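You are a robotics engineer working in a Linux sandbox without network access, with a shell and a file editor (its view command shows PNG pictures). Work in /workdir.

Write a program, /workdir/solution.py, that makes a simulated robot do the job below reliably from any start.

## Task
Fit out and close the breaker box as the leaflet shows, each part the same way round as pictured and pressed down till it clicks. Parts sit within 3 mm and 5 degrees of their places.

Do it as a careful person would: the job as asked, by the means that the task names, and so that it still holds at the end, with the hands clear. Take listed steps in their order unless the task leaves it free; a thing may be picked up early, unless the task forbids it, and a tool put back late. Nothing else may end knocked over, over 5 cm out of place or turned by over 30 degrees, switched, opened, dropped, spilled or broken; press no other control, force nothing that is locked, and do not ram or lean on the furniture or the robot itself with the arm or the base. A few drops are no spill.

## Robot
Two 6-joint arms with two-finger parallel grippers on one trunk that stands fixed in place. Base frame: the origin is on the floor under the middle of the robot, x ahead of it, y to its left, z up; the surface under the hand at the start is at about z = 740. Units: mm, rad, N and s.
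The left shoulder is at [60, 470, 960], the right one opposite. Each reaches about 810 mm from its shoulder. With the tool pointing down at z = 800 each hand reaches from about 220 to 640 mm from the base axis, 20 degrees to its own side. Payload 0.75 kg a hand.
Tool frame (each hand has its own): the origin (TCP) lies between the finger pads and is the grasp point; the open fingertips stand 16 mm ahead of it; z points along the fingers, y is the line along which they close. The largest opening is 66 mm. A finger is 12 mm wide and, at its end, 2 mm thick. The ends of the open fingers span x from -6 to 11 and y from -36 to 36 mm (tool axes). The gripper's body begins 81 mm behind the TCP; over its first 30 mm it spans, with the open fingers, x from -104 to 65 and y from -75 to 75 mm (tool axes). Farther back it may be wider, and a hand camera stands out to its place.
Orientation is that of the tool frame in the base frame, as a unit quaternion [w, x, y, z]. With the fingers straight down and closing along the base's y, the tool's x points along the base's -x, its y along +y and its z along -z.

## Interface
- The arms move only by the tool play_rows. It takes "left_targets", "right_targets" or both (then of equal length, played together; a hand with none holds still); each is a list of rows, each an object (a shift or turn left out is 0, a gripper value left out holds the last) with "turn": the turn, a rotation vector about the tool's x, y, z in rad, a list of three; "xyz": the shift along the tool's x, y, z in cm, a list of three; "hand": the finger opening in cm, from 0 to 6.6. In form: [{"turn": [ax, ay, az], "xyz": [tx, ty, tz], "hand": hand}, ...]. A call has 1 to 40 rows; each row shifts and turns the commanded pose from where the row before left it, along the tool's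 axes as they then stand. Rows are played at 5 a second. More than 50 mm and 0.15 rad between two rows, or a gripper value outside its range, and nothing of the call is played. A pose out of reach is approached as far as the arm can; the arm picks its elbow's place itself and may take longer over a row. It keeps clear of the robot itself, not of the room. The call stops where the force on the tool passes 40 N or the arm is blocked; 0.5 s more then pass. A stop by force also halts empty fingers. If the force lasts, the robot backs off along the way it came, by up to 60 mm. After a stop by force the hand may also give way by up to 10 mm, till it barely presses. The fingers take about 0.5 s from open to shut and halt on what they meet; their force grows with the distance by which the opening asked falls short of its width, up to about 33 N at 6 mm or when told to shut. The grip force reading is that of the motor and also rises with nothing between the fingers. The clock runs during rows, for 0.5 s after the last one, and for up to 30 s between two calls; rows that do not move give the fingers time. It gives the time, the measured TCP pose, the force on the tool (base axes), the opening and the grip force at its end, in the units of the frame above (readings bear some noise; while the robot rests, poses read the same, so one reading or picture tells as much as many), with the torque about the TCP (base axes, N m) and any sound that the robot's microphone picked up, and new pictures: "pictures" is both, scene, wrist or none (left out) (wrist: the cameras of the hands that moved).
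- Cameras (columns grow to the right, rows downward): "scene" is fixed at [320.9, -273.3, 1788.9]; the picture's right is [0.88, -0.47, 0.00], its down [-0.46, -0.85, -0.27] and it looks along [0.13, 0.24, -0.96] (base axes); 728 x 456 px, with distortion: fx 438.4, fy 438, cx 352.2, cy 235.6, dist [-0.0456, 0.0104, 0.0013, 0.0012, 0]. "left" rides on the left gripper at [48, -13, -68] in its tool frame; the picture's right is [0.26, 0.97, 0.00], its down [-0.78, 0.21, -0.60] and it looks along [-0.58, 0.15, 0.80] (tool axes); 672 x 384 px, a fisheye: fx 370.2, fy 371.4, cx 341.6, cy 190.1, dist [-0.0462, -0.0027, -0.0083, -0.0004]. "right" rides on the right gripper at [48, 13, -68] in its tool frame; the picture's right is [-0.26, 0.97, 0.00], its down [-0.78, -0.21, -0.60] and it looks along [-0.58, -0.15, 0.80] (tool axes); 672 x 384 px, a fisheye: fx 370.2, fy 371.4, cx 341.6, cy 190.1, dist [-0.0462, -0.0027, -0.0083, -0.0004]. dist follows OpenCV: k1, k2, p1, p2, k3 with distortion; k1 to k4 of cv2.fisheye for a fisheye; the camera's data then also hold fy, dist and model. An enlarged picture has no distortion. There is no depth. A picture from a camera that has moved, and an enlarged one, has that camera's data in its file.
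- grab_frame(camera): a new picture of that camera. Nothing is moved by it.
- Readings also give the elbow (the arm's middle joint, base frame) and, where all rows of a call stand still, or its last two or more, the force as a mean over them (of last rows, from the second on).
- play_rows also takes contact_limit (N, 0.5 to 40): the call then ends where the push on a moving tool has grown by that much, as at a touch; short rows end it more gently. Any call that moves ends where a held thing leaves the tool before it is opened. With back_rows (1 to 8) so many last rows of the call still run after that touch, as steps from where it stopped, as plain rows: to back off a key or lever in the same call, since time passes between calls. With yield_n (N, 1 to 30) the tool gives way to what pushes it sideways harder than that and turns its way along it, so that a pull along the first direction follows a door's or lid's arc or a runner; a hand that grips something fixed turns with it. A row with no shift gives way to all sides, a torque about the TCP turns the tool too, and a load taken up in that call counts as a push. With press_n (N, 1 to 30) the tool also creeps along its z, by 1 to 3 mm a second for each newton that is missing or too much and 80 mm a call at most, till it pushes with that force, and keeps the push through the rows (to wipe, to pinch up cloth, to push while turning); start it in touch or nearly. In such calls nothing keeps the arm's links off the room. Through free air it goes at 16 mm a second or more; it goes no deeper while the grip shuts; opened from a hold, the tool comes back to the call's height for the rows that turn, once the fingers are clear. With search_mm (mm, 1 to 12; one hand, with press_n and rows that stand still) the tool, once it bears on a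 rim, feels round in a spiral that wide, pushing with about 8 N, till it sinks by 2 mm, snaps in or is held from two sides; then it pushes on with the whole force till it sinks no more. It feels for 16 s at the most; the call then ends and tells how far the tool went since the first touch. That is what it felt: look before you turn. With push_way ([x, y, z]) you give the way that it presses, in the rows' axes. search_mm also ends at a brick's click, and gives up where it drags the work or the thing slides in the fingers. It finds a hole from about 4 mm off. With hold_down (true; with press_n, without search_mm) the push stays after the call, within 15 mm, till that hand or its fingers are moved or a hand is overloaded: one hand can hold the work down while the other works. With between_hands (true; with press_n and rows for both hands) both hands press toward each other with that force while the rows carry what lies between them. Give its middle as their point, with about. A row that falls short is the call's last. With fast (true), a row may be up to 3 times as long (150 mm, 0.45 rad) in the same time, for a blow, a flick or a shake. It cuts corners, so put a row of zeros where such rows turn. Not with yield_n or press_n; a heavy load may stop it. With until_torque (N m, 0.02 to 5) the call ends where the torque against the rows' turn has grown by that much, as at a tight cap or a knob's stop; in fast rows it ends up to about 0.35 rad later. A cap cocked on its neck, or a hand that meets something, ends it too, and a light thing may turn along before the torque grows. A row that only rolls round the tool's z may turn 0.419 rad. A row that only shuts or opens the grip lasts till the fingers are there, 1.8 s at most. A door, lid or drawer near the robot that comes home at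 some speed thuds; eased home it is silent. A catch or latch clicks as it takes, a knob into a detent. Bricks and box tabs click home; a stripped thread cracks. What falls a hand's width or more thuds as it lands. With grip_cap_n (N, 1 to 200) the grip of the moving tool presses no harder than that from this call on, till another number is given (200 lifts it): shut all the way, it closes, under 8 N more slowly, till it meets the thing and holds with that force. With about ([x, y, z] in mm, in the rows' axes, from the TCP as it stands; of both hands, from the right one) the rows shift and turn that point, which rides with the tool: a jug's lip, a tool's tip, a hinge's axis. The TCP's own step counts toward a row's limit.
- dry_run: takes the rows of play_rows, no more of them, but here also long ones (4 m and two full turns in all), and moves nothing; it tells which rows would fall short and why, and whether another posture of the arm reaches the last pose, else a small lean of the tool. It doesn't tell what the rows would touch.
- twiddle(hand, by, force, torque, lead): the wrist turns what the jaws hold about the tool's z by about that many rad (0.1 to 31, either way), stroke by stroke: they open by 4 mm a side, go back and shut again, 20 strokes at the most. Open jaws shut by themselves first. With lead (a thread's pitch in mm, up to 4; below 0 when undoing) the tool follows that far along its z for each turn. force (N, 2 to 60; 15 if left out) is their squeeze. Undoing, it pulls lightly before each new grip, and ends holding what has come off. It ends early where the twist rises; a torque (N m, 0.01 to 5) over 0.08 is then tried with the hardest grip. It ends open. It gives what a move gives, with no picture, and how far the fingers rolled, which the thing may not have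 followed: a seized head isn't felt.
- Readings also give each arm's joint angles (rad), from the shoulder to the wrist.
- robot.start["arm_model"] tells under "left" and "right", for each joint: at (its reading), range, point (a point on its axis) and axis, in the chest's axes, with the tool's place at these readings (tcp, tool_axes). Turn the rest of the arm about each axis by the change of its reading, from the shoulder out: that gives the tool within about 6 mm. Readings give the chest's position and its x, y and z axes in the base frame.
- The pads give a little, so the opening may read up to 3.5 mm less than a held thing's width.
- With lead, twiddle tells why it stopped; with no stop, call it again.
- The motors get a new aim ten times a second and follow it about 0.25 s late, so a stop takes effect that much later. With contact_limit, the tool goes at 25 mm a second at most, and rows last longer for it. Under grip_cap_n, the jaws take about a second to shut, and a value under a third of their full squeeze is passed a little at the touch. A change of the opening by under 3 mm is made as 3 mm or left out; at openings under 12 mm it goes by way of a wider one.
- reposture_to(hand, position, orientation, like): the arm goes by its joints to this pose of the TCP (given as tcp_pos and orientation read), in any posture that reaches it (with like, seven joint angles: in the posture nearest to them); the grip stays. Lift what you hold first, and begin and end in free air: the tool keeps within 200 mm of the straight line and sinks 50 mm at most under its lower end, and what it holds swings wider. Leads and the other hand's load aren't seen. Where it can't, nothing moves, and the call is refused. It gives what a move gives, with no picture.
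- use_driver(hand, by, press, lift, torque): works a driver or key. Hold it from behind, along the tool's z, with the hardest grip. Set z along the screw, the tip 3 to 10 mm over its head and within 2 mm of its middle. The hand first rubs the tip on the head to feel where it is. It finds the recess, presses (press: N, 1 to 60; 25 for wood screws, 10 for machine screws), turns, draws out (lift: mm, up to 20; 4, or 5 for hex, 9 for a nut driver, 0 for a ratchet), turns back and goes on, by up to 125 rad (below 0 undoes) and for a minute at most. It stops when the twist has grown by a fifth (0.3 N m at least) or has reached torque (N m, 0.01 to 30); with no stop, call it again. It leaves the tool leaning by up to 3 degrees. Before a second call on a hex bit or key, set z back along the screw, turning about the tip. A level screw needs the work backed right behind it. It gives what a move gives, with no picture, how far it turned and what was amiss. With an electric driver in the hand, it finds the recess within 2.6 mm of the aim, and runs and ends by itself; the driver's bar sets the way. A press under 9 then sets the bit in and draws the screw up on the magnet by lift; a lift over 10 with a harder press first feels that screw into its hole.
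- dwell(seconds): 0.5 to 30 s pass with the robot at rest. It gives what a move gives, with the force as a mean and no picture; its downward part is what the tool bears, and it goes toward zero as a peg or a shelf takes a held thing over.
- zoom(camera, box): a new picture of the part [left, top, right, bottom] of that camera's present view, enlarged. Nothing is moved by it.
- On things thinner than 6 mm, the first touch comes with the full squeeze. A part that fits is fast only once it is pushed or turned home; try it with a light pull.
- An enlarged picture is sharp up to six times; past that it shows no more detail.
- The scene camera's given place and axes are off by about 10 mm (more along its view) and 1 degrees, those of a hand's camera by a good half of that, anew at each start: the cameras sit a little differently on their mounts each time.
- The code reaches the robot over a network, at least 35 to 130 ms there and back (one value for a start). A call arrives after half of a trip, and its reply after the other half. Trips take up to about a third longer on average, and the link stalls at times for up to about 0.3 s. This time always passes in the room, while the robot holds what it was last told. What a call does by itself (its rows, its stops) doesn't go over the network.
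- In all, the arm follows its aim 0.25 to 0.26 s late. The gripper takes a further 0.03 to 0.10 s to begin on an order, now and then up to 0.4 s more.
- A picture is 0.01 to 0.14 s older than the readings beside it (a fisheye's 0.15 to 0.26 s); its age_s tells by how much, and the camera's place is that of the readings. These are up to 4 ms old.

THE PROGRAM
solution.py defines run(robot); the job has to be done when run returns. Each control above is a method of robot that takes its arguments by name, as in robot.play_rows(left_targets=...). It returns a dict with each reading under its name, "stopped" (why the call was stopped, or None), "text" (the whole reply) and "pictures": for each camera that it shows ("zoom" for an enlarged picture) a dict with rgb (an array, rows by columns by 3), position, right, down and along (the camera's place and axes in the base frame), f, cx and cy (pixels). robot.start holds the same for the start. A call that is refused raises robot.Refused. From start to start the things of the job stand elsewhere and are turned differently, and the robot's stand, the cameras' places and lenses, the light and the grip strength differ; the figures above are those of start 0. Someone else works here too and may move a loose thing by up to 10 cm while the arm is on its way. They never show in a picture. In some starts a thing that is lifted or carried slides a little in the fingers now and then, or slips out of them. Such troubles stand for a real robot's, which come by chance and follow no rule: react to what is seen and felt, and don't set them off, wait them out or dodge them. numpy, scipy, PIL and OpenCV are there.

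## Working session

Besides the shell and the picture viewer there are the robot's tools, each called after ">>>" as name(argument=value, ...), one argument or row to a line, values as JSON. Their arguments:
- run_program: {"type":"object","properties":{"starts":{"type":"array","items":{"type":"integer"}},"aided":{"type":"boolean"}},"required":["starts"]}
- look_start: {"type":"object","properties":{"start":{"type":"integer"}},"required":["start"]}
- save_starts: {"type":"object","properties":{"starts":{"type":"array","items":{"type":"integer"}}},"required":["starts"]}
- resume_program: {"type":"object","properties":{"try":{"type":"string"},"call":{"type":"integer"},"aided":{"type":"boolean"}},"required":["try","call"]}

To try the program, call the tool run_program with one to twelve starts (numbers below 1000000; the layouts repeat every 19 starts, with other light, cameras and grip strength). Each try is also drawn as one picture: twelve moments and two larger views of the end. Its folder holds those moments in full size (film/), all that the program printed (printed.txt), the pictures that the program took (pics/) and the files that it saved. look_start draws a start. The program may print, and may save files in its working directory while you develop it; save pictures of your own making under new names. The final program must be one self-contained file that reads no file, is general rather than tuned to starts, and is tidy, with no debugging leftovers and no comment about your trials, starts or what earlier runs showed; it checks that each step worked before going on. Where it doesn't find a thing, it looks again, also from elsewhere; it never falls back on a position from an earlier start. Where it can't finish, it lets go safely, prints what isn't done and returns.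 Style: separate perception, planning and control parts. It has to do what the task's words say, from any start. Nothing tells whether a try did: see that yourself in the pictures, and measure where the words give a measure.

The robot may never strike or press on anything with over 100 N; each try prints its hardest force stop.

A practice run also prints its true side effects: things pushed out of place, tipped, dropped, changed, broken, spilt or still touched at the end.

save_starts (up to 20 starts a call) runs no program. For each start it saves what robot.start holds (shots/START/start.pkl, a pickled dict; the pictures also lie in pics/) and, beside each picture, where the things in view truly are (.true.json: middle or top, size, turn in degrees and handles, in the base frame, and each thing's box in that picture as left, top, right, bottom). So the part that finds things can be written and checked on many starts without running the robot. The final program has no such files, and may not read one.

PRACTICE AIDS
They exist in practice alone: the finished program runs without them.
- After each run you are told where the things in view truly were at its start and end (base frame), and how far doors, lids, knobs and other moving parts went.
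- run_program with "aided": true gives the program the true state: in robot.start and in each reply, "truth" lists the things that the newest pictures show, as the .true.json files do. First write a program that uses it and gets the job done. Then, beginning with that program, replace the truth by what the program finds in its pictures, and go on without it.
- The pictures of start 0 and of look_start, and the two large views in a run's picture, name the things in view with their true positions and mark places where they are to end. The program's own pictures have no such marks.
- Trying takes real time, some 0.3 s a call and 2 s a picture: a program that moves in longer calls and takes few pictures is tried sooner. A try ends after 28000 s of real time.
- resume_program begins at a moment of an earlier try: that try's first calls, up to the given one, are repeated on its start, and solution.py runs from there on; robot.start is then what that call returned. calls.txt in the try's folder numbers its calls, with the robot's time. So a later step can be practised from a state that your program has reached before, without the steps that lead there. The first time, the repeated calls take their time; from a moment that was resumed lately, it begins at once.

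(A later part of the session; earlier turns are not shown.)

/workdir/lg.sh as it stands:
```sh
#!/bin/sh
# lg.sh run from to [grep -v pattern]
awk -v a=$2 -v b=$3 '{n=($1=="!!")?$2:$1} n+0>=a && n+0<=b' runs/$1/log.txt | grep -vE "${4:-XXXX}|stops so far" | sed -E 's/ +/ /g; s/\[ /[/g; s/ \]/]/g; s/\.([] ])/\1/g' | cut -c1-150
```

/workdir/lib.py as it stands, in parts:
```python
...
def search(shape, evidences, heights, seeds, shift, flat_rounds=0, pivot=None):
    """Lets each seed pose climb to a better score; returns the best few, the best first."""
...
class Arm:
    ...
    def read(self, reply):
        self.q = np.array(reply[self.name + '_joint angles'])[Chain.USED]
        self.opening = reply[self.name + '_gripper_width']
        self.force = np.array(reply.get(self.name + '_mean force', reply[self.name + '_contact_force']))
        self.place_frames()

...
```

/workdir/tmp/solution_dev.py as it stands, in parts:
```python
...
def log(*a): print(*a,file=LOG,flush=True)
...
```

```bash
cd /workdir && ./lg.sh 053_start229 603 722; echo ...; ./lg.sh 053_start229 790 873;  echo ...; ./lg.sh 053_start229 1244 1258
```

```text
603 ===== t=879 real=1003 cpu=59 mem=260 orange breaker
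605 base? 0.50 0.47 [0.1 0.1 0] <base [-14 -0 23] t3/3 err [0.4 -0.1 0.7] dy-0> v605
608 travel left [0.9 2 -1.1] reach 416.42
610 glance left 0.41 430 [-0.3 -0.3 -0] base [-14.6 -0.1 3.8] [0 2.7 0.9]
610 fit [0.6 0.9] [0.6 0.9] [0.8 0.9] [0.9 1] 0.52
610 lying <orange [-65 280 35] t1/0 err [0 -0.1 0.4] dy-0> v610 left 45.00 5.07
613 lower 4.60 [-1.4 -0 2.9] [-7.5 -0.4 2.9]
613 lower 2.30 [-1.4 -0 2.9] [-7.5 -0.4 2.9]
614 lower 0.00 [1 -0.1 0.9] [2.3 0.7 2]
614 at grasp [1 -0.1 0.9] [2.3 0.7 2]
615 gripped 45.00 44.20 [0.8 -0.3 0.3]
616 lifted 30 [0.4 0.7 30.7]
618 glance left 0.41 357 [-0 0.1 0.1] base [-14.7 -0.2 3.8] [0.1 2.7 0.9]
618 held 0.40 0.36 0.40 0.10 | 0.80 0.69 0.83 5.64
618 carrying <orange [-64 280 66] t1/0 err [0.3 0.3 0.2] dy-1> v618
618 shift in hand [0.6 -0.1 0.4 -0.8 0 -0.4]
618 put True [-14.8 17.8 8.8] [-0 0 1]
620 travel left [-0.9 -0.2 -4] reach 564.59
622 glance left 0.49 593 [-0.5 0.1 -0.7] base [-14.4 -0.4 3.8] [0.1 2.8 0.9]
622 held 0.39 0.36 0.39 0.06 | 0.73 0.62 0.72 10.53
622 carrying <orange [-15 13 115] t3/3 err [0.5 -0.1 0.4] dy-0> v622
624 lined up [0.7 0 2.3]
628 glance left 0.41 771 [0.3 0.2 -0.2] base [-14.6 -0.4 3.9] [0.1 2.9 1.1]
628 held 0.44 0.44 | 0.80 0.68
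628 carrying <orange [-12 16 54] t3/3 err [-0.5 -0.8 -0.7] dy-1> v628
632 lined up [0.2 0.4 0.1]
633 lower 7.68 [-1.1 -0.4 7] [2.3 -2 1.9]
634 lower 5.26 [1.3 -0.2 6.2] [4.1 -2.9 0.5]
635 lower 2.84 [1.2 -0.4 4.7] [-5.2 3.6 4.3]
636 lower 0.42 [1 -1.2 4] [-3.3 2.5 4.9]
637 lower -2.00 [0.8 -0.6 2.6] [-2.9 3.1 7.2]
638 wiggle 0 [-0.5 -0.5 1.3] [14.9 -10.9 -2.8] 44.20
639 press 10.00 [0.3 -0.8 2.2] [10.6 -5.6 11.8] 44.20
640 press 14.00 [0 -0.9 2.3] [10.5 -7.6 16.4] 44.20
641 press 18.00 [-0 -0.6 1.6] [13.5 -10.2 19.2] 44.20
 !! 642 ['heard: snap'] None
642 press 22.00 [0.1 -0.4 0.9] [5.2 -4 22.5] 44.60
 !! 643 ['heard: pop'] None
648 travel left [-1.3 0 -2.4] reach 541.95
650 glance left 0.43 1135 [0.8 -0.2 0.4] base [-14.9 0.5 3.9] [0.2 3 0.6]
651 lower 7.17 [-0.5 -0 7] [-5.6 4.9 2.7]
652 lower 4.34 [-0.6 0.1 4.1] [-5.8 5.6 3.2]
653 lower 1.50 [-0.2 -0.2 1] [-3.8 4.9 3.4]
654 lower -1.33 [0.1 -0.4 -0.5] [-7.9 6.1 4.2]
655 lower -4.17 [1 -1.2 -0.2] [-10.7 10.8 6]
656 lower -7.00 [2.1 -2.2 -0.5] [-12.4 11.8 7]
657 press 10.00 [2 -1.6 -1] [10.2 -8.5 11.5] 0.00
658 press 13.83 [1.2 -1.4 -1.4] [3.5 -3.4 15.2] 0.00
659 press 17.67 [0.4 -0.8 -1.2] [-0.9 -0.3 17.7] 0.00
660 press 21.50 [-0.9 -1.2 -1.2] [1.4 -0.7 20.5] 0.00
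661 press 25.33 [-1.2 -1 -0.9] [-0.5 0.5 23.3] 0.00
662 press 29.17 [-1.8 -1.6 -0.5] [13.6 -12 26.8] 0.00
663 press 33.00 [-2.2 -0.9 -0.9] [11.2 -9.6 29.2] 0.00
668 glance left 0.41 1128 [0.6 0.1 -1] base [-16.3 1.2 3.9] [0.2 3 0]
670 lower 10.10 [0.4 0.2 6] [-11.2 10.9 1]
670 lower 7.25 [0.4 0.2 6] [-11.2 10.9 1]
671 lower 4.40 [0.4 0.2 1.8] [-10.3 9.3 2.4]
671 lower 1.55 [0.4 0.2 1.8] [-10.3 9.3 2.4]
672 lower -1.30 [1.2 -0.5 -1.4] [-9.7 7.2 4.2]
673 lower -4.15 [2.1 -1.3 -1.1] [-12 10.5 3.9]
674 lower -7.00 [2.8 -1.9 -1.6] [5.9 -4.2 7.1]
675 press 10.00 [1.3 -1.7 -1.8] [-3.1 2.2 10.4] 0.00
676 press 13.83 [1.7 -1.8 -1] [-1.9 1.1 13.9] 0.00
677 press 17.67 [1.9 -2.1 -1.6] [14.7 -12.2 23] 0.00
678 press 21.50 [0.7 -1.2 -2] [5.8 -5.6 20.3] 0.00
679 press 25.33 [0.7 -1.3 -1.5] [8.6 -7.8 23.1] 0.00
680 press 29.17 [-2.1 -1.1 -1.6] [1.7 -2 25.8] 0.00
681 press 33.00 [-2.9 -1.3 -1.1] [-3.7 1.2 27.7] 0.00
686 travel left [0.6 0.5 -1.3] reach 529.44
688 glance left 0.27 1213 [0.8 -0.6 -0.1] base [-18.4 0.9 3.9] [0.1 3.1 -0]
690 lower 12.05 [-0.5 0.3 12.2] [-7.6 5.6 1.1]
691 lower 9.33 [0 0.5 9.4] [-6.5 5.6 2.4]
692 lower 6.61 [1.8 -0.2 10.3] [1.7 -0.5 3.2]
693 lower 3.89 [0.5 -0.4 6.1] [-6.3 4.2 1.7]
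694 lower 1.16 [-0.7 -0 -0.1] [-9.8 7.2 1.5]
695 lower -1.56 [0.6 -0.6 0.6] [-1.9 1.9 2.6]
696 lower -4.28 [0.5 -1.1 -0.3] [-6.2 4.4 5.3]
697 lower -7.00 [0.8 -1.5 -0.6] [-6.8 5.6 8.5]
698 press 10.00 [0.4 -1.6 -0.9] [9.6 -7.1 11.8] 0.00
699 press 13.83 [-0.3 -1.4 -1] [4.3 -4.4 15.7] 0.00
700 press 17.67 [-0.5 -2.1 -0.8] [0.3 -0.8 17.8] 0.00
 !! 701 ['heard: snap'] None
701 press 21.50 [-1 -2.2 -0.4] [8.1 -7.8 19.1] 0.00
 !! 702 ['heard: pop, pop'] None
 !! 703 ['heard: snap'] None
706 travel left [-0 0 -2.1] reach 534.97
708 glance left 0.46 1221 [0.7 -0.2 -0.6] base [-20.4 1.4 3.9] [0.1 3.1 -1]
709 lower 6.63 [-0.2 -0.5 4.8] [-7.2 6.5 1.9]
709 lower 3.90 [-0.2 -0.5 4.8] [-7.2 6.5 1.9]
710 lower 1.18 [-1.4 0.1 0.4] [-8.8 7.1 2.9]
711 lower -1.55 [-0.6 -0.6 -0.9] [-4.9 4.2 2.6]
712 lower -4.27 [0.5 -1.6 -1.5] [1 -1.1 4.3]
713 lower -7.00 [0.5 -1.3 -2.6] [-2.1 2 6.2]
714 press 10.00 [0.2 -1.7 -2.6] [6.7 -4.8 9.9] 0.00
715 press 13.83 [-0 -2 -2.6] [2.1 -2.3 13.6] 0.00
716 press 17.67 [-0.6 -2.3 -2.3] [1.2 -2.8 17.6] 0.00
717 press 21.50 [-0.8 -1.3 -2.5] [10.4 -8.3 21.7] 0.00
718 press 25.33 [-0.5 -1.6 -2.3] [14.2 -10.9 24.6] 0.00
719 press 29.17 [-0.8 -1.4 -2.4] [4.2 -3.4 27.8] 0.00
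720 press 33.00 [-1 -1.2 -2.5] [5.5 -5.9 30] 0.00
...
791 glance left 0.44 769 [0.5 0.5 -0.7] base [-22.4 1.6 4.1] [0.1 3.1 -0.9]
791 fit [0.1 0.9] [0.5 0.9] [0.9 0.9] [0.8 0.9] 0.49
791 lying <orange [-20 20 45] t3/3 err [-0.1 -0.3 -0.3] dy0> v791 left 45.00 4.63
793 lower 5.17 [0.3 0 2.4] [-9.2 5.3 3.2]
793 lower 2.58 [0.3 0 2.4] [-9.2 5.3 3.2]
794 lower 0.00 [-0.1 -0.3 0.6] [-2.4 2 2.9]
794 at grasp [-0.1 -0.3 0.6] [-2.4 2 2.9]
795 gripped 45.00 44.20 [-0.2 -0.2 0]
796 lifted 15 [-1.4 0.8 1.3]
799 SETBACK the orange breaker is fast in its seat 
805 travel left [-0.3 -0.7 1.8] reach 372.36
813 board? 0.47 0.54 [0.5 -0.6 0] -0.05
814 base? 0.51 0.47 [-0.3 0.3 0.1] <base [-22 2 23] t3> v814
814 survey v814 <cover [70 -280 32] t0/0 err [0.5 -1.1 1.8] dy0> <green b [-65 180 35] t1/0 err [1 -1.4 0.2] dy0> <green b [-65 330 35] t1/0 err [1.1 
817 travel left [-1.3 -0.9 -1.7] reach 554.64
819 glance left 0.47 1059 [0.3 -0.3 -0.2] base [-22.2 1.7 4.1] [0.1 3.1 -0.6]
821 lower 9.38 [0.5 0.1 6.4] [-3.9 3.6 3.2]
821 lower 6.65 [0.5 0.1 6.4] [-3.9 3.6 3.2]
822 lower 3.92 [-1.9 -0.6 -0.2] [-9.6 6.4 2.8]
822 lower 1.19 [-1.9 -0.6 -0.2] [-9.6 6.4 2.8]
823 lower -1.54 [0.8 -0.2 -0] [2 -0.5 2]
824 lower -4.27 [1 -0.9 -1.1] [-12.7 10.2 5.9]
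825 lower -7.00 [1.8 -0.6 -1] [-6.6 6.4 8.2]
826 press 10.00 [1.7 -0.7 -1.6] [6.1 -4.6 10.9] 0.00
827 press 13.83 [1.7 -0.7 -1.6] [1.7 -1.8 15.4] 0.00
828 press 17.67 [1.3 -0.5 -1.8] [9.5 -7.6 17.2] 0.00
829 press 21.50 [0.2 -0.2 -1.7] [0.1 -1.1 19.5] 0.00
830 press 25.33 [-0.1 -0.5 -1.8] [1.3 -1.1 23.5] 0.00
831 press 29.17 [-0.4 -0.6 -1.6] [1.8 -4.3 25.5] 0.00
 !! 832 ['stopped in row 2 (left hand): the force on the tool passed its limit at 40 N (the readings are from after the stop); the commanded pose is n
837 travel left [2.4 0.1 1.1] reach 554.55
839 glance left 0.46 1065 [-0.2 -0 -0.1] base [-21.9 1.6 4.1] [0.1 3.1 -0.5]
842 lower 9.71 [1 0.1 12.1] [0 0.9 3]
843 lower 6.93 [-0 -0.3 8.6] [-2.8 2.2 3]
844 lower 4.14 [-0.6 -0.7 3.8] [-6.4 5.7 2.9]
845 lower 1.36 [-1.7 -1.1 0.4] [-5.6 3.6 3.5]
846 lower -1.43 [-0.4 -0.6 -1] [-1.5 0.9 2.9]
847 lower -4.21 [1.7 -1.4 -0.3] [-11.5 8.9 3.4]
848 lower -7.00 [1 -1.1 -1.5] [-11.8 9.1 5.8]
849 press 10.00 [1.2 -1.3 -2] [6.3 -7.1 11.1] 0.00
850 press 13.83 [0.7 -1.2 -1.5] [2.3 -3.2 15.4] 0.00
851 press 17.67 [1.6 -0.3 -1.3] [1.2 -2.5 16.5] 0.00
852 press 21.50 [0.3 -0.2 -2.4] [1.7 -3.2 19.9] 0.00
853 press 25.33 [-0.6 -0.8 -2.6] [11.3 -8.7 24.9] 0.00
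854 press 29.17 [-0 -1.1 -2.7] [10.7 -8.7 28.4] 0.00
855 press 33.00 [0.2 -0.7 -2.9] [15.3 -11.6 31.7] 0.00
860 travel left [-1 0.4 -3.6] reach 525.20
862 glance left 0.43 1261 [0.8 -0.2 0.4] base [-22.5 1.2 4.2] [0.1 3.1 -0.5]
863 lower 6.15 [-0.7 0.7 4.6] [-7.6 6.4 3.4]
864 lower 3.52 [0.5 0.3 4.5] [-2 1.4 2.9]
865 lower 0.89 [1 0.1 2] [-3.1 2.7 3.3]
866 lower -1.74 [1.4 -0.6 0.9] [-2.3 1.5 3.2]
867 lower -4.37 [0.9 -1 -0.1] [-6.4 4.2 5.7]
868 lower -7.00 [1.8 -1 -0.1] [-10.3 7.8 6.3]
869 press 10.00 [0.3 -0.8 -0.6] [1.1 -0.7 11.4] 0.00
870 press 13.83 [0.2 -0.7 -1.3] [-0.8 0.2 14.5] 0.00
 !! 871 ['heard: snap'] None
871 press 17.67 [0.8 -0.8 -0.8] [3.3 -2.9 19] 0.00
 !! 872 ['heard: pop'] None
 !! 873 ['heard: snap'] None
873 ===== t=1158 real=1348 cpu=68 mem=260 black breaker
...
1244 travel left [1.3 3.6 -4.2] reach 537.95
1248 glance left 0.50 1375 [0.1 0 0.1] base [-10.8 0.1 4.1] [0.2 2.8 0.3]
1248 held 0.36 0.23 0.34 | 0.65 2.91 1.28
1248 way round 0.37 0.27 0.44
1248 carrying <busbar [-43 -9 68] t3/4 err [0.7 -0.8 -0.4] dy-0> v1248
1248 lined up [0 0.3 0.5]
1249 lower 9.60 [0.8 -1.1 12] [0 -2.6 3.8]
1250 lower 6.70 [0.5 -0.3 8.6] [0.3 -0.9 2.6]
1251 lower 3.80 [0.5 0.1 7] [-3.6 4.3 5.5]
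1252 lower 0.90 [0.1 0.4 1.7] [-3.4 4.4 4.8]
1253 lower -2.00 [0.9 0.6 1.3] [-6.7 7.4 6.5]
1254 press 10.00 [-0.6 -0.5 0.4] [-1 2 12.6] 16.80
 !! 1255 ['heard: snap'] None
1255 press 14.00 [-0.7 -0.1 -0.1] [3.6 -6.1 15.6] 16.80
 !! 1256 ['heard: pop'] None
 !! 1257 ['heard: snap'] None
1258 ===== t=1729 real=2066 cpu=96 mem=260 cover
```

```bash
cd /workdir; grep -n "STATIONS\|RIM\|def tipped\|def resting" src/*.py
```

```text
031 unaided 152-161: 9/10 (159 failed: cable entry not where it was / pushed free x7, nothing moved)
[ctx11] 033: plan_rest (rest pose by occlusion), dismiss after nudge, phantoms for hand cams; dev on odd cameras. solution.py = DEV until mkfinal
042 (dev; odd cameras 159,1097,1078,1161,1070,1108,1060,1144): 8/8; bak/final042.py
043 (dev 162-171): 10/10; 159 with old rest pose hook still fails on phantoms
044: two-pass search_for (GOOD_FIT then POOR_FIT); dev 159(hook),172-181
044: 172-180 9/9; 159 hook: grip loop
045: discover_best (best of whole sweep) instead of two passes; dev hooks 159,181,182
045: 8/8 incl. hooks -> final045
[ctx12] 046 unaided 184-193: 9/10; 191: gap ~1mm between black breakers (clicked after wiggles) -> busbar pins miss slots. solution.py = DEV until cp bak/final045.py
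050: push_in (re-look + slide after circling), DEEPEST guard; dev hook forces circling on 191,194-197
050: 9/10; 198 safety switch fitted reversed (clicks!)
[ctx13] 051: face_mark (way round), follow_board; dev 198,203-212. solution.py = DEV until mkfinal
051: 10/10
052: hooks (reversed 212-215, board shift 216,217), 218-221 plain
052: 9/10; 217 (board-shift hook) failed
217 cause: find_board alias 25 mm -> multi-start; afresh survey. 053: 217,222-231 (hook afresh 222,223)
src/g_plan.py:291:def tipped(base, rise):
src/g_plan.py:307:STATIONS = [drawn_out(distance) for distance in (0, 40, 70, 110, 145)]  # at none can a cable entry catch on the rails
src/g_plan.py:312:    costs = np.zeros((len(LEAFLET), len(STATIONS)))
src/g_plan.py:313:    for column, station in enumerate(STATIONS):
src/g_plan.py:323:    change = np.array([[6 * (a is not b) + 12 * (on_rails(a) != on_rails(b)) for a in STATIONS] for b in STATIONS])
src/g_plan.py:327:                for new in range(len(STATIONS))]
src/g_plan.py:329:    return {line: STATIONS[i] for line, i in zip(LEAFLET, way)}
src/g_plan.py:347:    nearest = sorted(STATIONS, key=lambda station: apart(station, scene.base.local)[0])[1:3]
src/j_job.py:58:            if shift < 2.5 and turn < 0.9 * DEG if station is STATIONS[0] else shift < 9 and turn < 4 * DEG:
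src/j_job.py:165:        self.move_base(STATIONS[0])
```

```bash
cd /workdir && for d in runs/04[0-9]_* runs/05[0-3]_*; do [ -f $d/log.txt ] || continue; n=$(grep -c "heard:.*pop" $d/log.txt); [ $n -gt 0 ] && echo "$d pops=$n"; done; ls -d runs/04[0-9]_* runs/05[0-3]_* | wc -l
```

```text
runs/042_start1060 pops=1
runs/042_start1097 pops=1
runs/042_start1161 pops=1
runs/042_start159 pops=1
runs/043_start162 pops=1
runs/043_start163 pops=1
runs/043_start164 pops=1
runs/043_start167 pops=1
runs/043_start168 pops=1
runs/043_start170 pops=3
runs/043_start171 pops=3
runs/044_start172 pops=5
runs/044_start173 pops=1
runs/044_start174 pops=1
runs/044_start176 pops=2
runs/044_start178 pops=1
runs/044_start179 pops=1
runs/044_start180 pops=2
runs/045_start1027 pops=2
runs/045_start1106 pops=1
runs/045_start1139 pops=2
runs/045_start181 pops=1
runs/045_start182 pops=2
runs/045_start183 pops=1
runs/048_start191 pops=1
runs/050_start191 pops=2
runs/050_start194 pops=1
runs/050_start195 pops=1
runs/050_start198 pops=1
runs/050_start199 pops=1
runs/050_start200 pops=1
runs/050_start201 pops=2
runs/050_start202 pops=1
runs/051_start203 pops=2
runs/051_start205 pops=3
runs/051_start206 pops=1
runs/051_start209 pops=1
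runs/051_start210 pops=2
runs/051_start211 pops=1
runs/052_start214 pops=2
runs/052_start215 pops=1
runs/052_start216 pops=3
runs/052_start218 pops=1
runs/052_start220 pops=2
runs/052_start221 pops=1
runs/053_start217 pops=3
runs/053_start225 pops=1
runs/053_start227 pops=1
runs/053_start228 pops=2
runs/053_start229 pops=4
runs/053_start230 pops=1
runs/053_start231 pops=1
90
```

```bash
cd /workdir && sed -n 280,352p src/g_plan.py; cat > tmp/pops.py <<'EOF'
import glob,re,sys,collections
cnt=collections.Counter(); tot=collections.Counter()
for d in sorted(glob.glob('runs/04[2-9]_*')+glob.glob('runs/05[0-9]_*')):
    try: L=open(d+'/log.txt').read().split('\n')
    except: continue
    step='';bx=None;last=''
    for i,l in enumerate(L):
        m=re.search(r'===== .*mem=\d+ (.*)',l)
        if m: step=m.group(1)
        m=re.search(r'glance .* base \[\s*(\S+)',l)
        if m: bx=float(m.group(1))
        st=None if bx is None else min((0,40,70,110,145),key=lambda s:abs(55-s-bx))
        if '!!' in l and 'snap' in l: tot[(step,st)]+=1
        if '!!' in l and 'pop' in l and 'heard' in l:
            cnt[(step,st)]+=1
            n=int(l.split()[1])
            nxt=[int(x.split()[1])-n for x in L[i:] if '!!' in x and 'snap' in x][:1]
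            prv=[int(x.split()[1])-n for x in L[:i] if '!!' in x and 'snap' in x][-1:]
            print(d[5:],n,step,bx,re.search(r'heard[^\']*',l).group(0),prv,nxt,'|',' '.join(last.split()[:3]))
        if '!!' not in l: last=l
for k in sorted(tot,key=str): print(k,cnt[k],tot[k])
EOF
python3 tmp/pops.py | cut -c1-120
```

```text
        direct = self.goal_costs([hold.arm], hold.grasps, self.goals).ravel()
        if direct.min() > self.direct.min() + self.DETOUR:
            places, costs = self.room.releasing_costs(hold, self.detours[0])
            costs += np.minimum(self.detours[1], 1000)
            if costs.min(initial=np.inf) < direct.min():
                return places[costs.argmin()], False
        if np.isinf(direct.min()):
            raise Setback(f'there is no place for the {self.shape.name}')
        return self.goals[direct.argmin()], True


def tipped(base, rise):
    """The base's pose with its front raised."""
    return base @ pose(78 * X, rot(Y * rise / 156)) @ pose(-78 * X)


def drawn_out(distance):
    """The base's pose when it is drawn toward the robot: it rides on the nest's rim, then on the busbar's rails too."""
    x = NEST[0, 3] - distance
    slope = 0 if distance < 4 else min(4 / max(x + 102, 1), 4 / 81.5)
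    return pose([x, 0, 4 - slope * (x + 24) if slope else 0], rot(Y * slope))


def on_rails(station):
    return station[0, 3] + BASE.low[0] < BUSBAR_RAILS[0]


STATIONS = [drawn_out(distance) for distance in (0, 40, 70, 110, 145)]  # at none can a cable entry catch on the rails


def plan_stations(scene):
    """For each line of the leaflet, where the base is to stand so that an arm reaches that place well."""
    costs = np.zeros((len(LEAFLET), len(STATIONS)))
    for column, station in enumerate(STATIONS):
        relief = Relief([Part(BASE, station)], scene.fixtures)
        for row, (shape, place) in enumerate(LEAFLET):
            goal = station @ pose(place)
            ways = Room(relief).fitting_costs(scene.arms, grasps_of(shape)._replace(caution=1.3), goal[None])
            best = np.sort(ways, axis=None)[:6]
            costs[row, column] = max(best[0], np.minimum(best, 12).mean())
            relief = Relief([Part(shape, goal)], relief.heights)
    trace('station costs', *costs.T.clip(0, 99).round().astype(int))
    costs = np.maximum(np.minimum(costs, 50) - 2, 0) ** 2 + (0, 0.05, 0.1, 1.5, 8)
    change = np.array([[6 * (a is not b) + 12 * (on_rails(a) != on_rails(b)) for a in STATIONS] for b in STATIONS])
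    ways = [(cost, []) for cost in change[0]]
    for row in costs:
        ways = [min((total + change[old, new] + row[new], way + [new]) for old, (total, way) in enumerate(ways))
                for new in range(len(STATIONS))]
    way = min((total + back, way) for back, (total, way) in zip(change[0], ways))[1]
    return {line: STATIONS[i] for line, i in zip(LEAFLET, way)}


def transfer_to_seat(scene, part, place, station):
    """How a part would get to its place in the base, were that at a station."""
    here, scene.base.local = scene.base.local, station
    room, scene.base.local = Room(scene.relief(part)), here
    return Transfer(room, scene.arms, part, station @ pose(place) @ part.shape.swaps, True)


def plan_fitting(scene, line, station):
    """The transfer of the part that lies best for a line of the leaflet; one that lies in the base goes first."""
    transfers = [transfer_to_seat(scene, part, line[1], station) for part in scene.loose(line[0])]
    return min(transfers, key=lambda t: min(t.cost, 99) - 100 * swept_by_base(station, t.part.middle[:2], 8))


def plan_other_station(scene, line):
    """A station next to where the base is at which a line can be done, or None."""
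    nearest = sorted(STATIONS, key=lambda station: apart(station, scene.base.local)[0])[1:3]
    return next((station for station in nearest if np.isfinite(plan_fitting(scene, line, station).cost)), None)


def plan_clearing(scene, station, stations):
    """A transfer that has to be made before the base goes to a station, or None.
042_start1060 471 orange breaker -14.6 heard: pop, pop [-15] [1] | 470 at grasp
042_start1097 518 safety switch 54.8 heard: pop [-1] [1] | 517 press 18.00
042_start1161 572 black breaker 53.9 heard: pop, pop [-1] [1] | 571 press 14.00
042_start159 473 orange breaker 55.8 heard: snap, pop [-70] [0] | 472 press 10.00
043_start162 622 black breaker 17.1 heard: pop, pop [-1] [1] | 621 press 26.00
043_start163 947 busbar -13.7 heard: snap, pop [-38] [0] | 946 press 10.00
043_start164 903 safety switch -14.6 heard: snap, pop [-132] [0] | 902 press 14.00
043_start167 664 green breaker -12.8 heard: snap, pop [-41] [0] | 663 press 10.00
043_start168 838 orange breaker -51.7 heard: snap, pop [-39] [0] | 837 press 22.00
043_start170 708 black breaker -13.7 heard: pop [-1] [1] | 707 press 26.00
043_start170 746 green breaker -17.0 heard: snap, pop, pop [-37] [0] | 745 press 22.00
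043_start170 812 green breaker -18.7 heard: snap, pop [-65] [0] | 811 press 14.00
043_start171 756 orange breaker -13.0 heard: pop [-1] [1] | 755 press 26.00
043_start171 908 black breaker 56.2 heard: pop [-1] [1] | 907 press 10.00
043_start171 1076 busbar 55.8 heard: pop [-1] [1] | 1075 press 14.00
044_start172 666 orange breaker -18.7 heard: pop [-1] [62] | 665 press 30.00
044_start172 729 orange breaker -20.3 heard: pop, pop [-1] [1] | 728 press 25.33
044_start172 936 black breaker -23.2 heard: snap, pop [-36] [0] | 935 press 26.00
044_start172 1070 green breaker -22.4 heard: snap, pop, pop, pop [-67] [0] | 1069 press 10.00
044_start172 1201 busbar -22.3 heard: snap, pop, pop [-34] [0] | 1200 press 10.00
044_start173 753 green breaker 56.3 heard: pop [-1] [1] | 752 press 22.00
044_start174 817 green breaker 56.0 heard: snap, pop [-34] [0] | 816 press 18.00
044_start176 857 green breaker -19.4 heard: snap, pop [-68] [0] | 856 press 14.00
044_start176 894 busbar -19.2 heard: pop [-1] [1] | 893 press 10.00
044_start178 701 blanking plate 54.5 heard: snap, pop [-32] [0] | 700 press 14.00
044_start179 1096 green breaker -55.5 heard: pop [-1] [1] | 1095 press 22.00
044_start180 850 orange breaker -49.1 heard: snap, pop [-33] [0] | 849 lower -2.00
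044_start180 954 black breaker -49.1 heard: pop [-1] [1] | 953 press 10.00
045_start1027 711 black breaker -17.8 heard: pop [-1] [1] | 710 press 18.00
045_start1027 891 green breaker -17.6 heard: pop [-2] [15] | 889 press 10.00
045_start1106 581 green breaker 55.6 heard: snap, pop [-38] [0] | 580 lower -2.00
045_start1139 753 orange breaker 16.7 heard: pop [-1] [1] | 752 press 10.00
045_start1139 986 green breaker 16.9 heard: snap, pop [-61] [0] | 985 lower -2.00
045_start181 605 black breaker 15.2 heard: pop [-1] [1] | 604 press 14.00
045_start182 727 orange breaker -15.2 heard: pop, pop [-15] [1] | 726 at grasp
045_start182 1042 green breaker -14.1 heard: snap, pop [-67] [0] | 1041 press 18.00
045_start183 822 orange breaker -13.6 heard: snap, pop [-79] [0] | 821 press 14.00
048_start191 90 ready -21.0 heard: pop [] [1] | 69 glance left
050_start191 675 orange breaker -21.1 heard: pop, pop [-1] [1] | 674 press 14.00
050_start191 978 busbar -17.3 heard: snap, pop [-36] [0] | 977 press 10.00
050_start194 709 busbar 54.6 heard: pop [-1] [1] | 708 press 18.00
050_start195 625 orange breaker -22.8 heard: snap, pop, pop [-73] [0] | 624 press 10.00
050_start198 903 green breaker -54.3 heard: pop [-1] [1] | 902 press 30.00
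050_start199 932 black breaker -52.7 heard: pop [-1] [1] | 931 press 18.00
050_start200 446 black breaker 15.0 heard: pop [-1] [1] | 445 press 22.00
050_start201 761 orange breaker -14.9 heard: pop [-1] [1] | 760 press 18.00
050_start201 831 black breaker -14.9 heard: pop [-1] [1] | 830 press 26.00
050_start202 744 safety switch -13.3 heard: snap, pop [-135] [0] | 743 press 14.00
051_start203 677 black breaker -13.6 heard: snap, pop [-37] [0] | 676 press 10.00
051_start203 716 black breaker -13.2 heard: snap, pop [-38] [0] | 715 press 10.00
051_start205 801 black breaker -13.9 heard: pop [-1] [1] | 800 press 30.00
051_start205 900 green breaker -17.0 heard: snap, pop [-64] [0] | 899 press 10.00
051_start205 950 busbar -17.4 heard: pop [-1] [1] | 949 press 18.00
051_start206 822 black breaker -51.6 heard: snap, pop [-37] [0] | 821 wiggle 3.50
051_start209 738 black breaker -19.9 heard: pop [-2] [38] | 736 press 18.00
051_start210 656 orange breaker -14.5 heard: snap, pop [-36] [0] | 655 press 18.00
051_start210 734 black breaker -17.2 heard: snap, pop [-74] [0] | 733 press 14.00
051_start211 595 black breaker 54.3 heard: snap, pop [-65] [0] | 594 press 18.00
052_start214 680 orange breaker -21.1 heard: snap, pop [-66] [0] | 679 press 10.00
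052_start214 823 black breaker -20.4 heard: snap, pop [-65] [0] | 822 press 14.00
052_start215 677 green breaker 55.7 heard: snap, pop [-44] [0] | 676 press 14.00
052_start216 457 safety switch 54.1 heard: pop [-59] [1] | 456 lined up
052_start216 464 safety switch 54.1 heard: pop [-1] [1] | 463 press 18.00
052_start216 780 green breaker 55.4 heard: pop [-18] [1] | 779 at grasp
052_start218 1106 green breaker -57.4 heard: snap, pop [-90] [0] | 1105 press 10.00
052_start220 622 orange breaker -14.5 heard: snap, pop [-34] [0] | 621 press 14.00
052_start220 728 black breaker -16.7 heard: snap, pop [-101] [0] | 727 press 10.00
052_start221 982 black breaker -10.7 heard: snap, pop, pop, pop [-91] [0] | 981 lower -2.00
053_start217 793 black breaker -52.3 heard: snap, pop [-34] [0] | 792 press 10.00
053_start217 905 green breaker -48.3 heard: pop [-1] [1] | 904 press 26.00
053_start217 944 busbar -47.6 heard: snap, pop [-38] [0] | 943 press 18.00
053_start225 858 orange breaker -51.8 heard: pop [-34] [2] | 857 wiggle 0
053_start227 760 black breaker -12.3 heard: pop, pop [-31] [1] | 759 lower 5.66
053_start228 706 orange breaker -13.4 heard: pop [-1] [1] | 705 press 26.00
053_start228 900 green breaker 56.5 heard: snap, pop, pop [-34] [0] | 899 wiggle 0
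053_start229 643 orange breaker -14.6 heard: pop [-1] [58] | 642 press 22.00
053_start229 702 orange breaker -18.4 heard: pop, pop [-1] [1] | 701 press 21.50
053_start229 872 orange breaker -22.5 heard: pop [-1] [1] | 871 press 17.67
053_start229 1256 busbar -10.8 heard: pop [-1] [1] | 1255 press 14.00
053_start230 554 black breaker 54.7 heard: pop [-1] [1] | 553 press 14.00
053_start231 582 orange breaker -14.8 heard: pop [-1] [1] | 581 press 26.00
('black breaker', 0) 4 62
('black breaker', 110) 4 27
('black breaker', 145) 0 3
('black breaker', 40) 3 15
('black breaker', 70) 13 67
('blanking plate', 0) 1 61
('blanking plate', 110) 0 24
('blanking plate', 40) 0 12
('blanking plate', 70) 0 52
('busbar', 0) 2 32
('busbar', 110) 1 13
('busbar', 40) 0 6
('busbar', 70) 6 32
('cable entry', 0) 0 150
('cable entry', 110) 0 3
('cable entry', 70) 0 1
('cover', 0) 0 29
('cover', 110) 0 12
('cover', 40) 0 7
('cover', 70) 0 26
('earth bar', 0) 0 24
('earth bar', 110) 0 11
('earth bar', 145) 0 3
('earth bar', 40) 0 6
('earth bar', 70) 0 32
('green breaker', 0) 6 66
('green breaker', 110) 4 24
('green breaker', 145) 0 6
('green breaker', 40) 1 13
('green breaker', 70) 8 60
('main switch', 0) 0 24
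('main switch', 110) 0 13
('main switch', 40) 0 6
('main switch', 70) 0 32
('neutral bar', 0) 0 27
('neutral bar', 110) 0 17
('neutral bar', 145) 0 1
('neutral bar', 40) 0 6
('neutral bar', 70) 0 25
('orange breaker', 0) 1 25
('orange breaker', 110) 3 15
('orange breaker', 40) 1 7
('orange breaker', 70) 17 51
('ready', 70) 1 1
('safety switch', 0) 3 27
('safety switch', 110) 0 13
('safety switch', 40) 0 6
('safety switch', 70) 2 34
```

```bash
cd /workdir && grep -n "MODULE_SPOTS\|PRESS_SPOTS\|FIRST_PUSHES\|BIASES\|LEAD_IN" src/b_models.py src/g_plan.py; sed -n '/^LEAFLET/,/^$/p' src/b_models.py; sed -n '/^def plan_touch/,/^$/p' src/g_plan.py;  ./lg.sh 053_start229 700 790 "lower|press" 
```

```text
src/b_models.py:303:LEAD_INS = {ENTRY: (0, 0, 22), NEUTRAL_BAR: (0, 0, 12), EARTH_BAR: (0, 0, 12), BUSBAR: (0, 0, 12),
src/b_models.py:305:PRESS_SPOTS = {ENTRY: [(0, 0, 18)], NEUTRAL_BAR: [(0, 0, 30)], EARTH_BAR: [(0, 0, 30)], BUSBAR: [(-2, 0, 29)],
src/b_models.py:307:MODULE_LEAD_IN, MODULE_SPOTS = (0, -5, 10), [(10, 0, 64)]
src/b_models.py:308:FIRST_PUSHES = {COVER: 10, PLATE: 26}
src/b_models.py:311:BIASES = np.array([(0, 0, 0), (-0.5, 0, 0), (0.5, 0, 0), (-1, 0, 0)])
src/b_models.py:312:ROW_BIASES = np.array([(0, 0.5, 0), (0, 2, 0), (-0.5, 0, 0), (0.5, 3.5, 0)])
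src/b_models.py:313:PLATE_BIASES = np.array([(0, 0.4, 0), (-0.5, 0.8, 0), (0.5, 0, 0), (-1, 0.4, 0)])
LEAFLET = ([(ENTRY, (-76.5, y, 6)) for y in (60, -60)]
           + [(NEUTRAL_BAR, (58, 48, 3)), (EARTH_BAR, (58, -48, 3)), (MAIN_SWITCH, (0, 81, 5)), (SAFETY_SWITCH, (0, 45, 5))]
           + [(shape, (0, 18 - 18 * i, 5))
              for i, shape in enumerate([ORANGE_BREAKER] + 2 * [BLACK_BREAKER] + 2 * [GREEN_BREAKER])]
           + [(BUSBAR, (-35, -9, 35)), (COVER, (0, 0, 24)), (PLATE, (0, -72, 66)), (PLATE, (0, -90, 66))])
LARGEST_FIRST = [BASE, COVER, MAIN_SWITCH, SAFETY_SWITCH, ORANGE_BREAKER, GREEN_BREAKER, BLACK_BREAKER,
                 BUSBAR, NEUTRAL_BAR, EARTH_BAR, ENTRY, PLATE]
NEST = pose([55, 0, 0])

def plan_touch(scene, point):
    """An arm and a pose in which its shut fingers end just over a point."""
    hold = cheapest_hold(scene.arms, touches(), Room(scene.relief()).grasp_costs(scene.arms, touches(), pose(point)[None])[0])
    return hold._replace(grasp=shifted(hold.grasp, point))

 !! 701 ['heard: snap'] None
 !! 702 ['heard: pop, pop'] None
 !! 703 ['heard: snap'] None
706 travel left [-0 0 -2.1] reach 534.97
708 glance left 0.46 1221 [0.7 -0.2 -0.6] base [-20.4 1.4 3.9] [0.1 3.1 -1]
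725 travel left [1 1.1 -0.5] reach 575.74
727 glance left 0.49 1054 [0.3 -0.9 -0.2] base [-21.3 1.5 4] [0.1 3 -0.9]
749 travel left [-2.2 -1.4 -2.3] reach 536.52
751 glance left 0.41 1143 [0.8 0.3 -0.1] base [-21.9 1.6 4] [0.1 3.1 -1]
768 SETBACK the orange breaker does not click 
774 travel left [-0.9 0.2 1.8] reach 372.39
782 board? 0.47 0.53 [0.5 -0.6 0] -0.05
783 base? 0.51 0.48 [-1 0.4 0] <base [-22 2 23] t3> v783
784 fit [0.9] [0.9] [0.9] [0.9] 0.54
784 survey v784 <cover [70 -280 32] t0/0 err [0.5 -1.1 1.8] dy0> <orange [-20 20 43] t3/3 err [0.2 0.1 -1.5] dy0> <green b [-65 180 35] t1/0 err [1 -1
786 base? 0.51 0.48 [-1 0.4 0] <base [-22 2 23] t3> v786
789 travel left [-0.6 0.1 -0.6] reach 535.10
```

```bash
cd /workdir && cat > tmp/pattern.py <<'EOF'
import sys
L=[l.split() for l in open(f'runs/{sys.argv[1]}/calls.txt')]
a,b=int(sys.argv[2]),int(sys.argv[3])
t=0; out=''
for l in L:
    n,tt,name=int(l[0]),float(l[1]),l[3]
    if a<=n<=b:
        if name=='zoom': out+=f' Z\n{n}({tt:.0f}s):'
        elif name=='reposture_to': out+=' R'
        else: out+=f' {tt-t:.1f}'
    t=tt
print('\n'.join(x for x in out.split('\n') if len(x)>18))
EOF
python3 tmp/pattern.py 054_start239 880 1260; ls runs/054_start239/pics | sed -n '1,3p;$p'; cat pic.sh
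```

```text
 8.7 4.0 R 8.7 5.4 R 0.8 Z
887(1396s): 1.8 0.9 0.8 1.6 1.9 0.8 Z
894(1403s): 9.0 3.2 R 0.8 Z
899(1417s): 2.6 0.8 0.8 Z
903(1422s): 1.2 0.8 0.8 0.8 0.8 1.0 1.0 1.0 1.0 1.0 1.0 1.0 1.7 1.0 1.5 3.4 R 0.8 Z
922(1442s): 1.0 0.8 0.8 1.0 0.9 0.8 0.9 1.0 1.0 1.0 1.0 1.0 1.1 1.0 1.0 1.0 1.3 2.2 R 0.8 Z
943(1463s): 1.0 0.9 0.8 0.8 0.8 0.8 1.0 1.0 1.0 1.1 1.0 1.0 1.0 1.0 1.0 1.3 4.7 R 0.8 Z
963(1485s): 1.0 0.8 0.8 0.8 0.8 1.0 1.0 0.8 1.3 8.7 3.3 R 8.6 2.8 R 0.8 Z
980(1519s): 1.1 0.8 0.9 0.8 0.8 0.8 0.8 0.8 0.8 1.0 1.1 1.0 1.0 1.0 1.1 0.9 1.0 1.1 2.0 R 0.8 Z
1002(1540s): 1.0 0.8 0.9 0.8 0.9 1.0 1.0 1.0 1.0 1.0 1.0 1.0 1.0 1.0 8.7 2.6 R 8.8 3.0 R 0.8 Z
1024(1578s): 1.0 1.1 0.8 0.8 0.8 0.8 1.0 1.0 1.0 1.0 1.0 1.0 1.0 1.0 1.0 0.8 1.6 1.1 8.6 2.8 R Z
1057(1611s): 9.4 2.0 R 0.8 Z
1062(1624s): 2.1 0.8 0.8 0.8 1.6 1.2 1.0 1.9 1.0 0.9 1.4 1.0 8.7 2.0 R Z
1086(1651s): 9.2 3.1 R 0.8 Z
1091(1665s): 1.0 0.8 0.8 0.8 0.8 0.8 1.1 1.0 1.0 1.0 1.1 1.0 1.0 1.0 1.1 1.2 2.5 R 0.8 Z
1111(1685s): 1.0 0.9 0.8 0.8 0.8 0.8 0.8 1.0 1.0 1.0 1.1 1.0 1.0 1.0 1.0 1.0 1.3 5.4 R 0.8 Z
1132(1708s): 1.0 0.8 0.9 0.8 1.0 0.8 0.8 1.0 0.9 1.0 Z
1144(1717s): 9.5 3.4 R 8.7 2.4 R 0.9 Z
1152(1744s): 1.9 0.8 0.8 0.8 1.6 1.6 0.8 Z
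1160(1752s): 9.2 3.8 R 0.8 0.8 Z
1166(1768s): 1.0 0.8 0.8 0.8 0.9 1.6 1.0 8.7 5.0 R 8.7 4.4 R 0.8 Z
1181(1804s): 1.7 0.9 0.8 0.8 1.6 1.6 0.8 Z
1189(1812s): 8.9 2.4 R 0.8 Z
1194(1825s): 1.3 2.2 0.8 0.8 Z
1199(1831s): 1.3 0.8 0.8 0.8 0.8 0.8 1.0 1.0 0.8 1.7 1.0 Z
1212(1842s): 9.0 2.2 R 8.7 5.6 R 0.8 Z
1220(1870s): 2.3 0.8 0.8 1.1 0.8 1.6 1.6 0.8 Z
1229(1880s): 4.7 R 0.8 0.8 Z
1234(1887s): 1.5 0.8 0.8 0.9 0.7 0.8 1.0 2.6 1.0 1.0 1.0 0.8 1.7 1.0 Z
1250(1903s): 9.0 5.1 R 7.9 R 0.8 Z
1257(1927s): 2.1 0.9 0.8
000_left.json
000_left.png
000_right.json
979_zoom.png
#!/bin/sh
# pic.sh run call -> file name of the picture of that call
k=$(grep -n zoom runs/$1/calls.txt | awk -F: -v c=$2 '$1==c{print NR}'); echo runs/$1/pics/$(ls runs/$1/pics | grep '_zoom.png' | sort -n | sed -n ${k}p)
```

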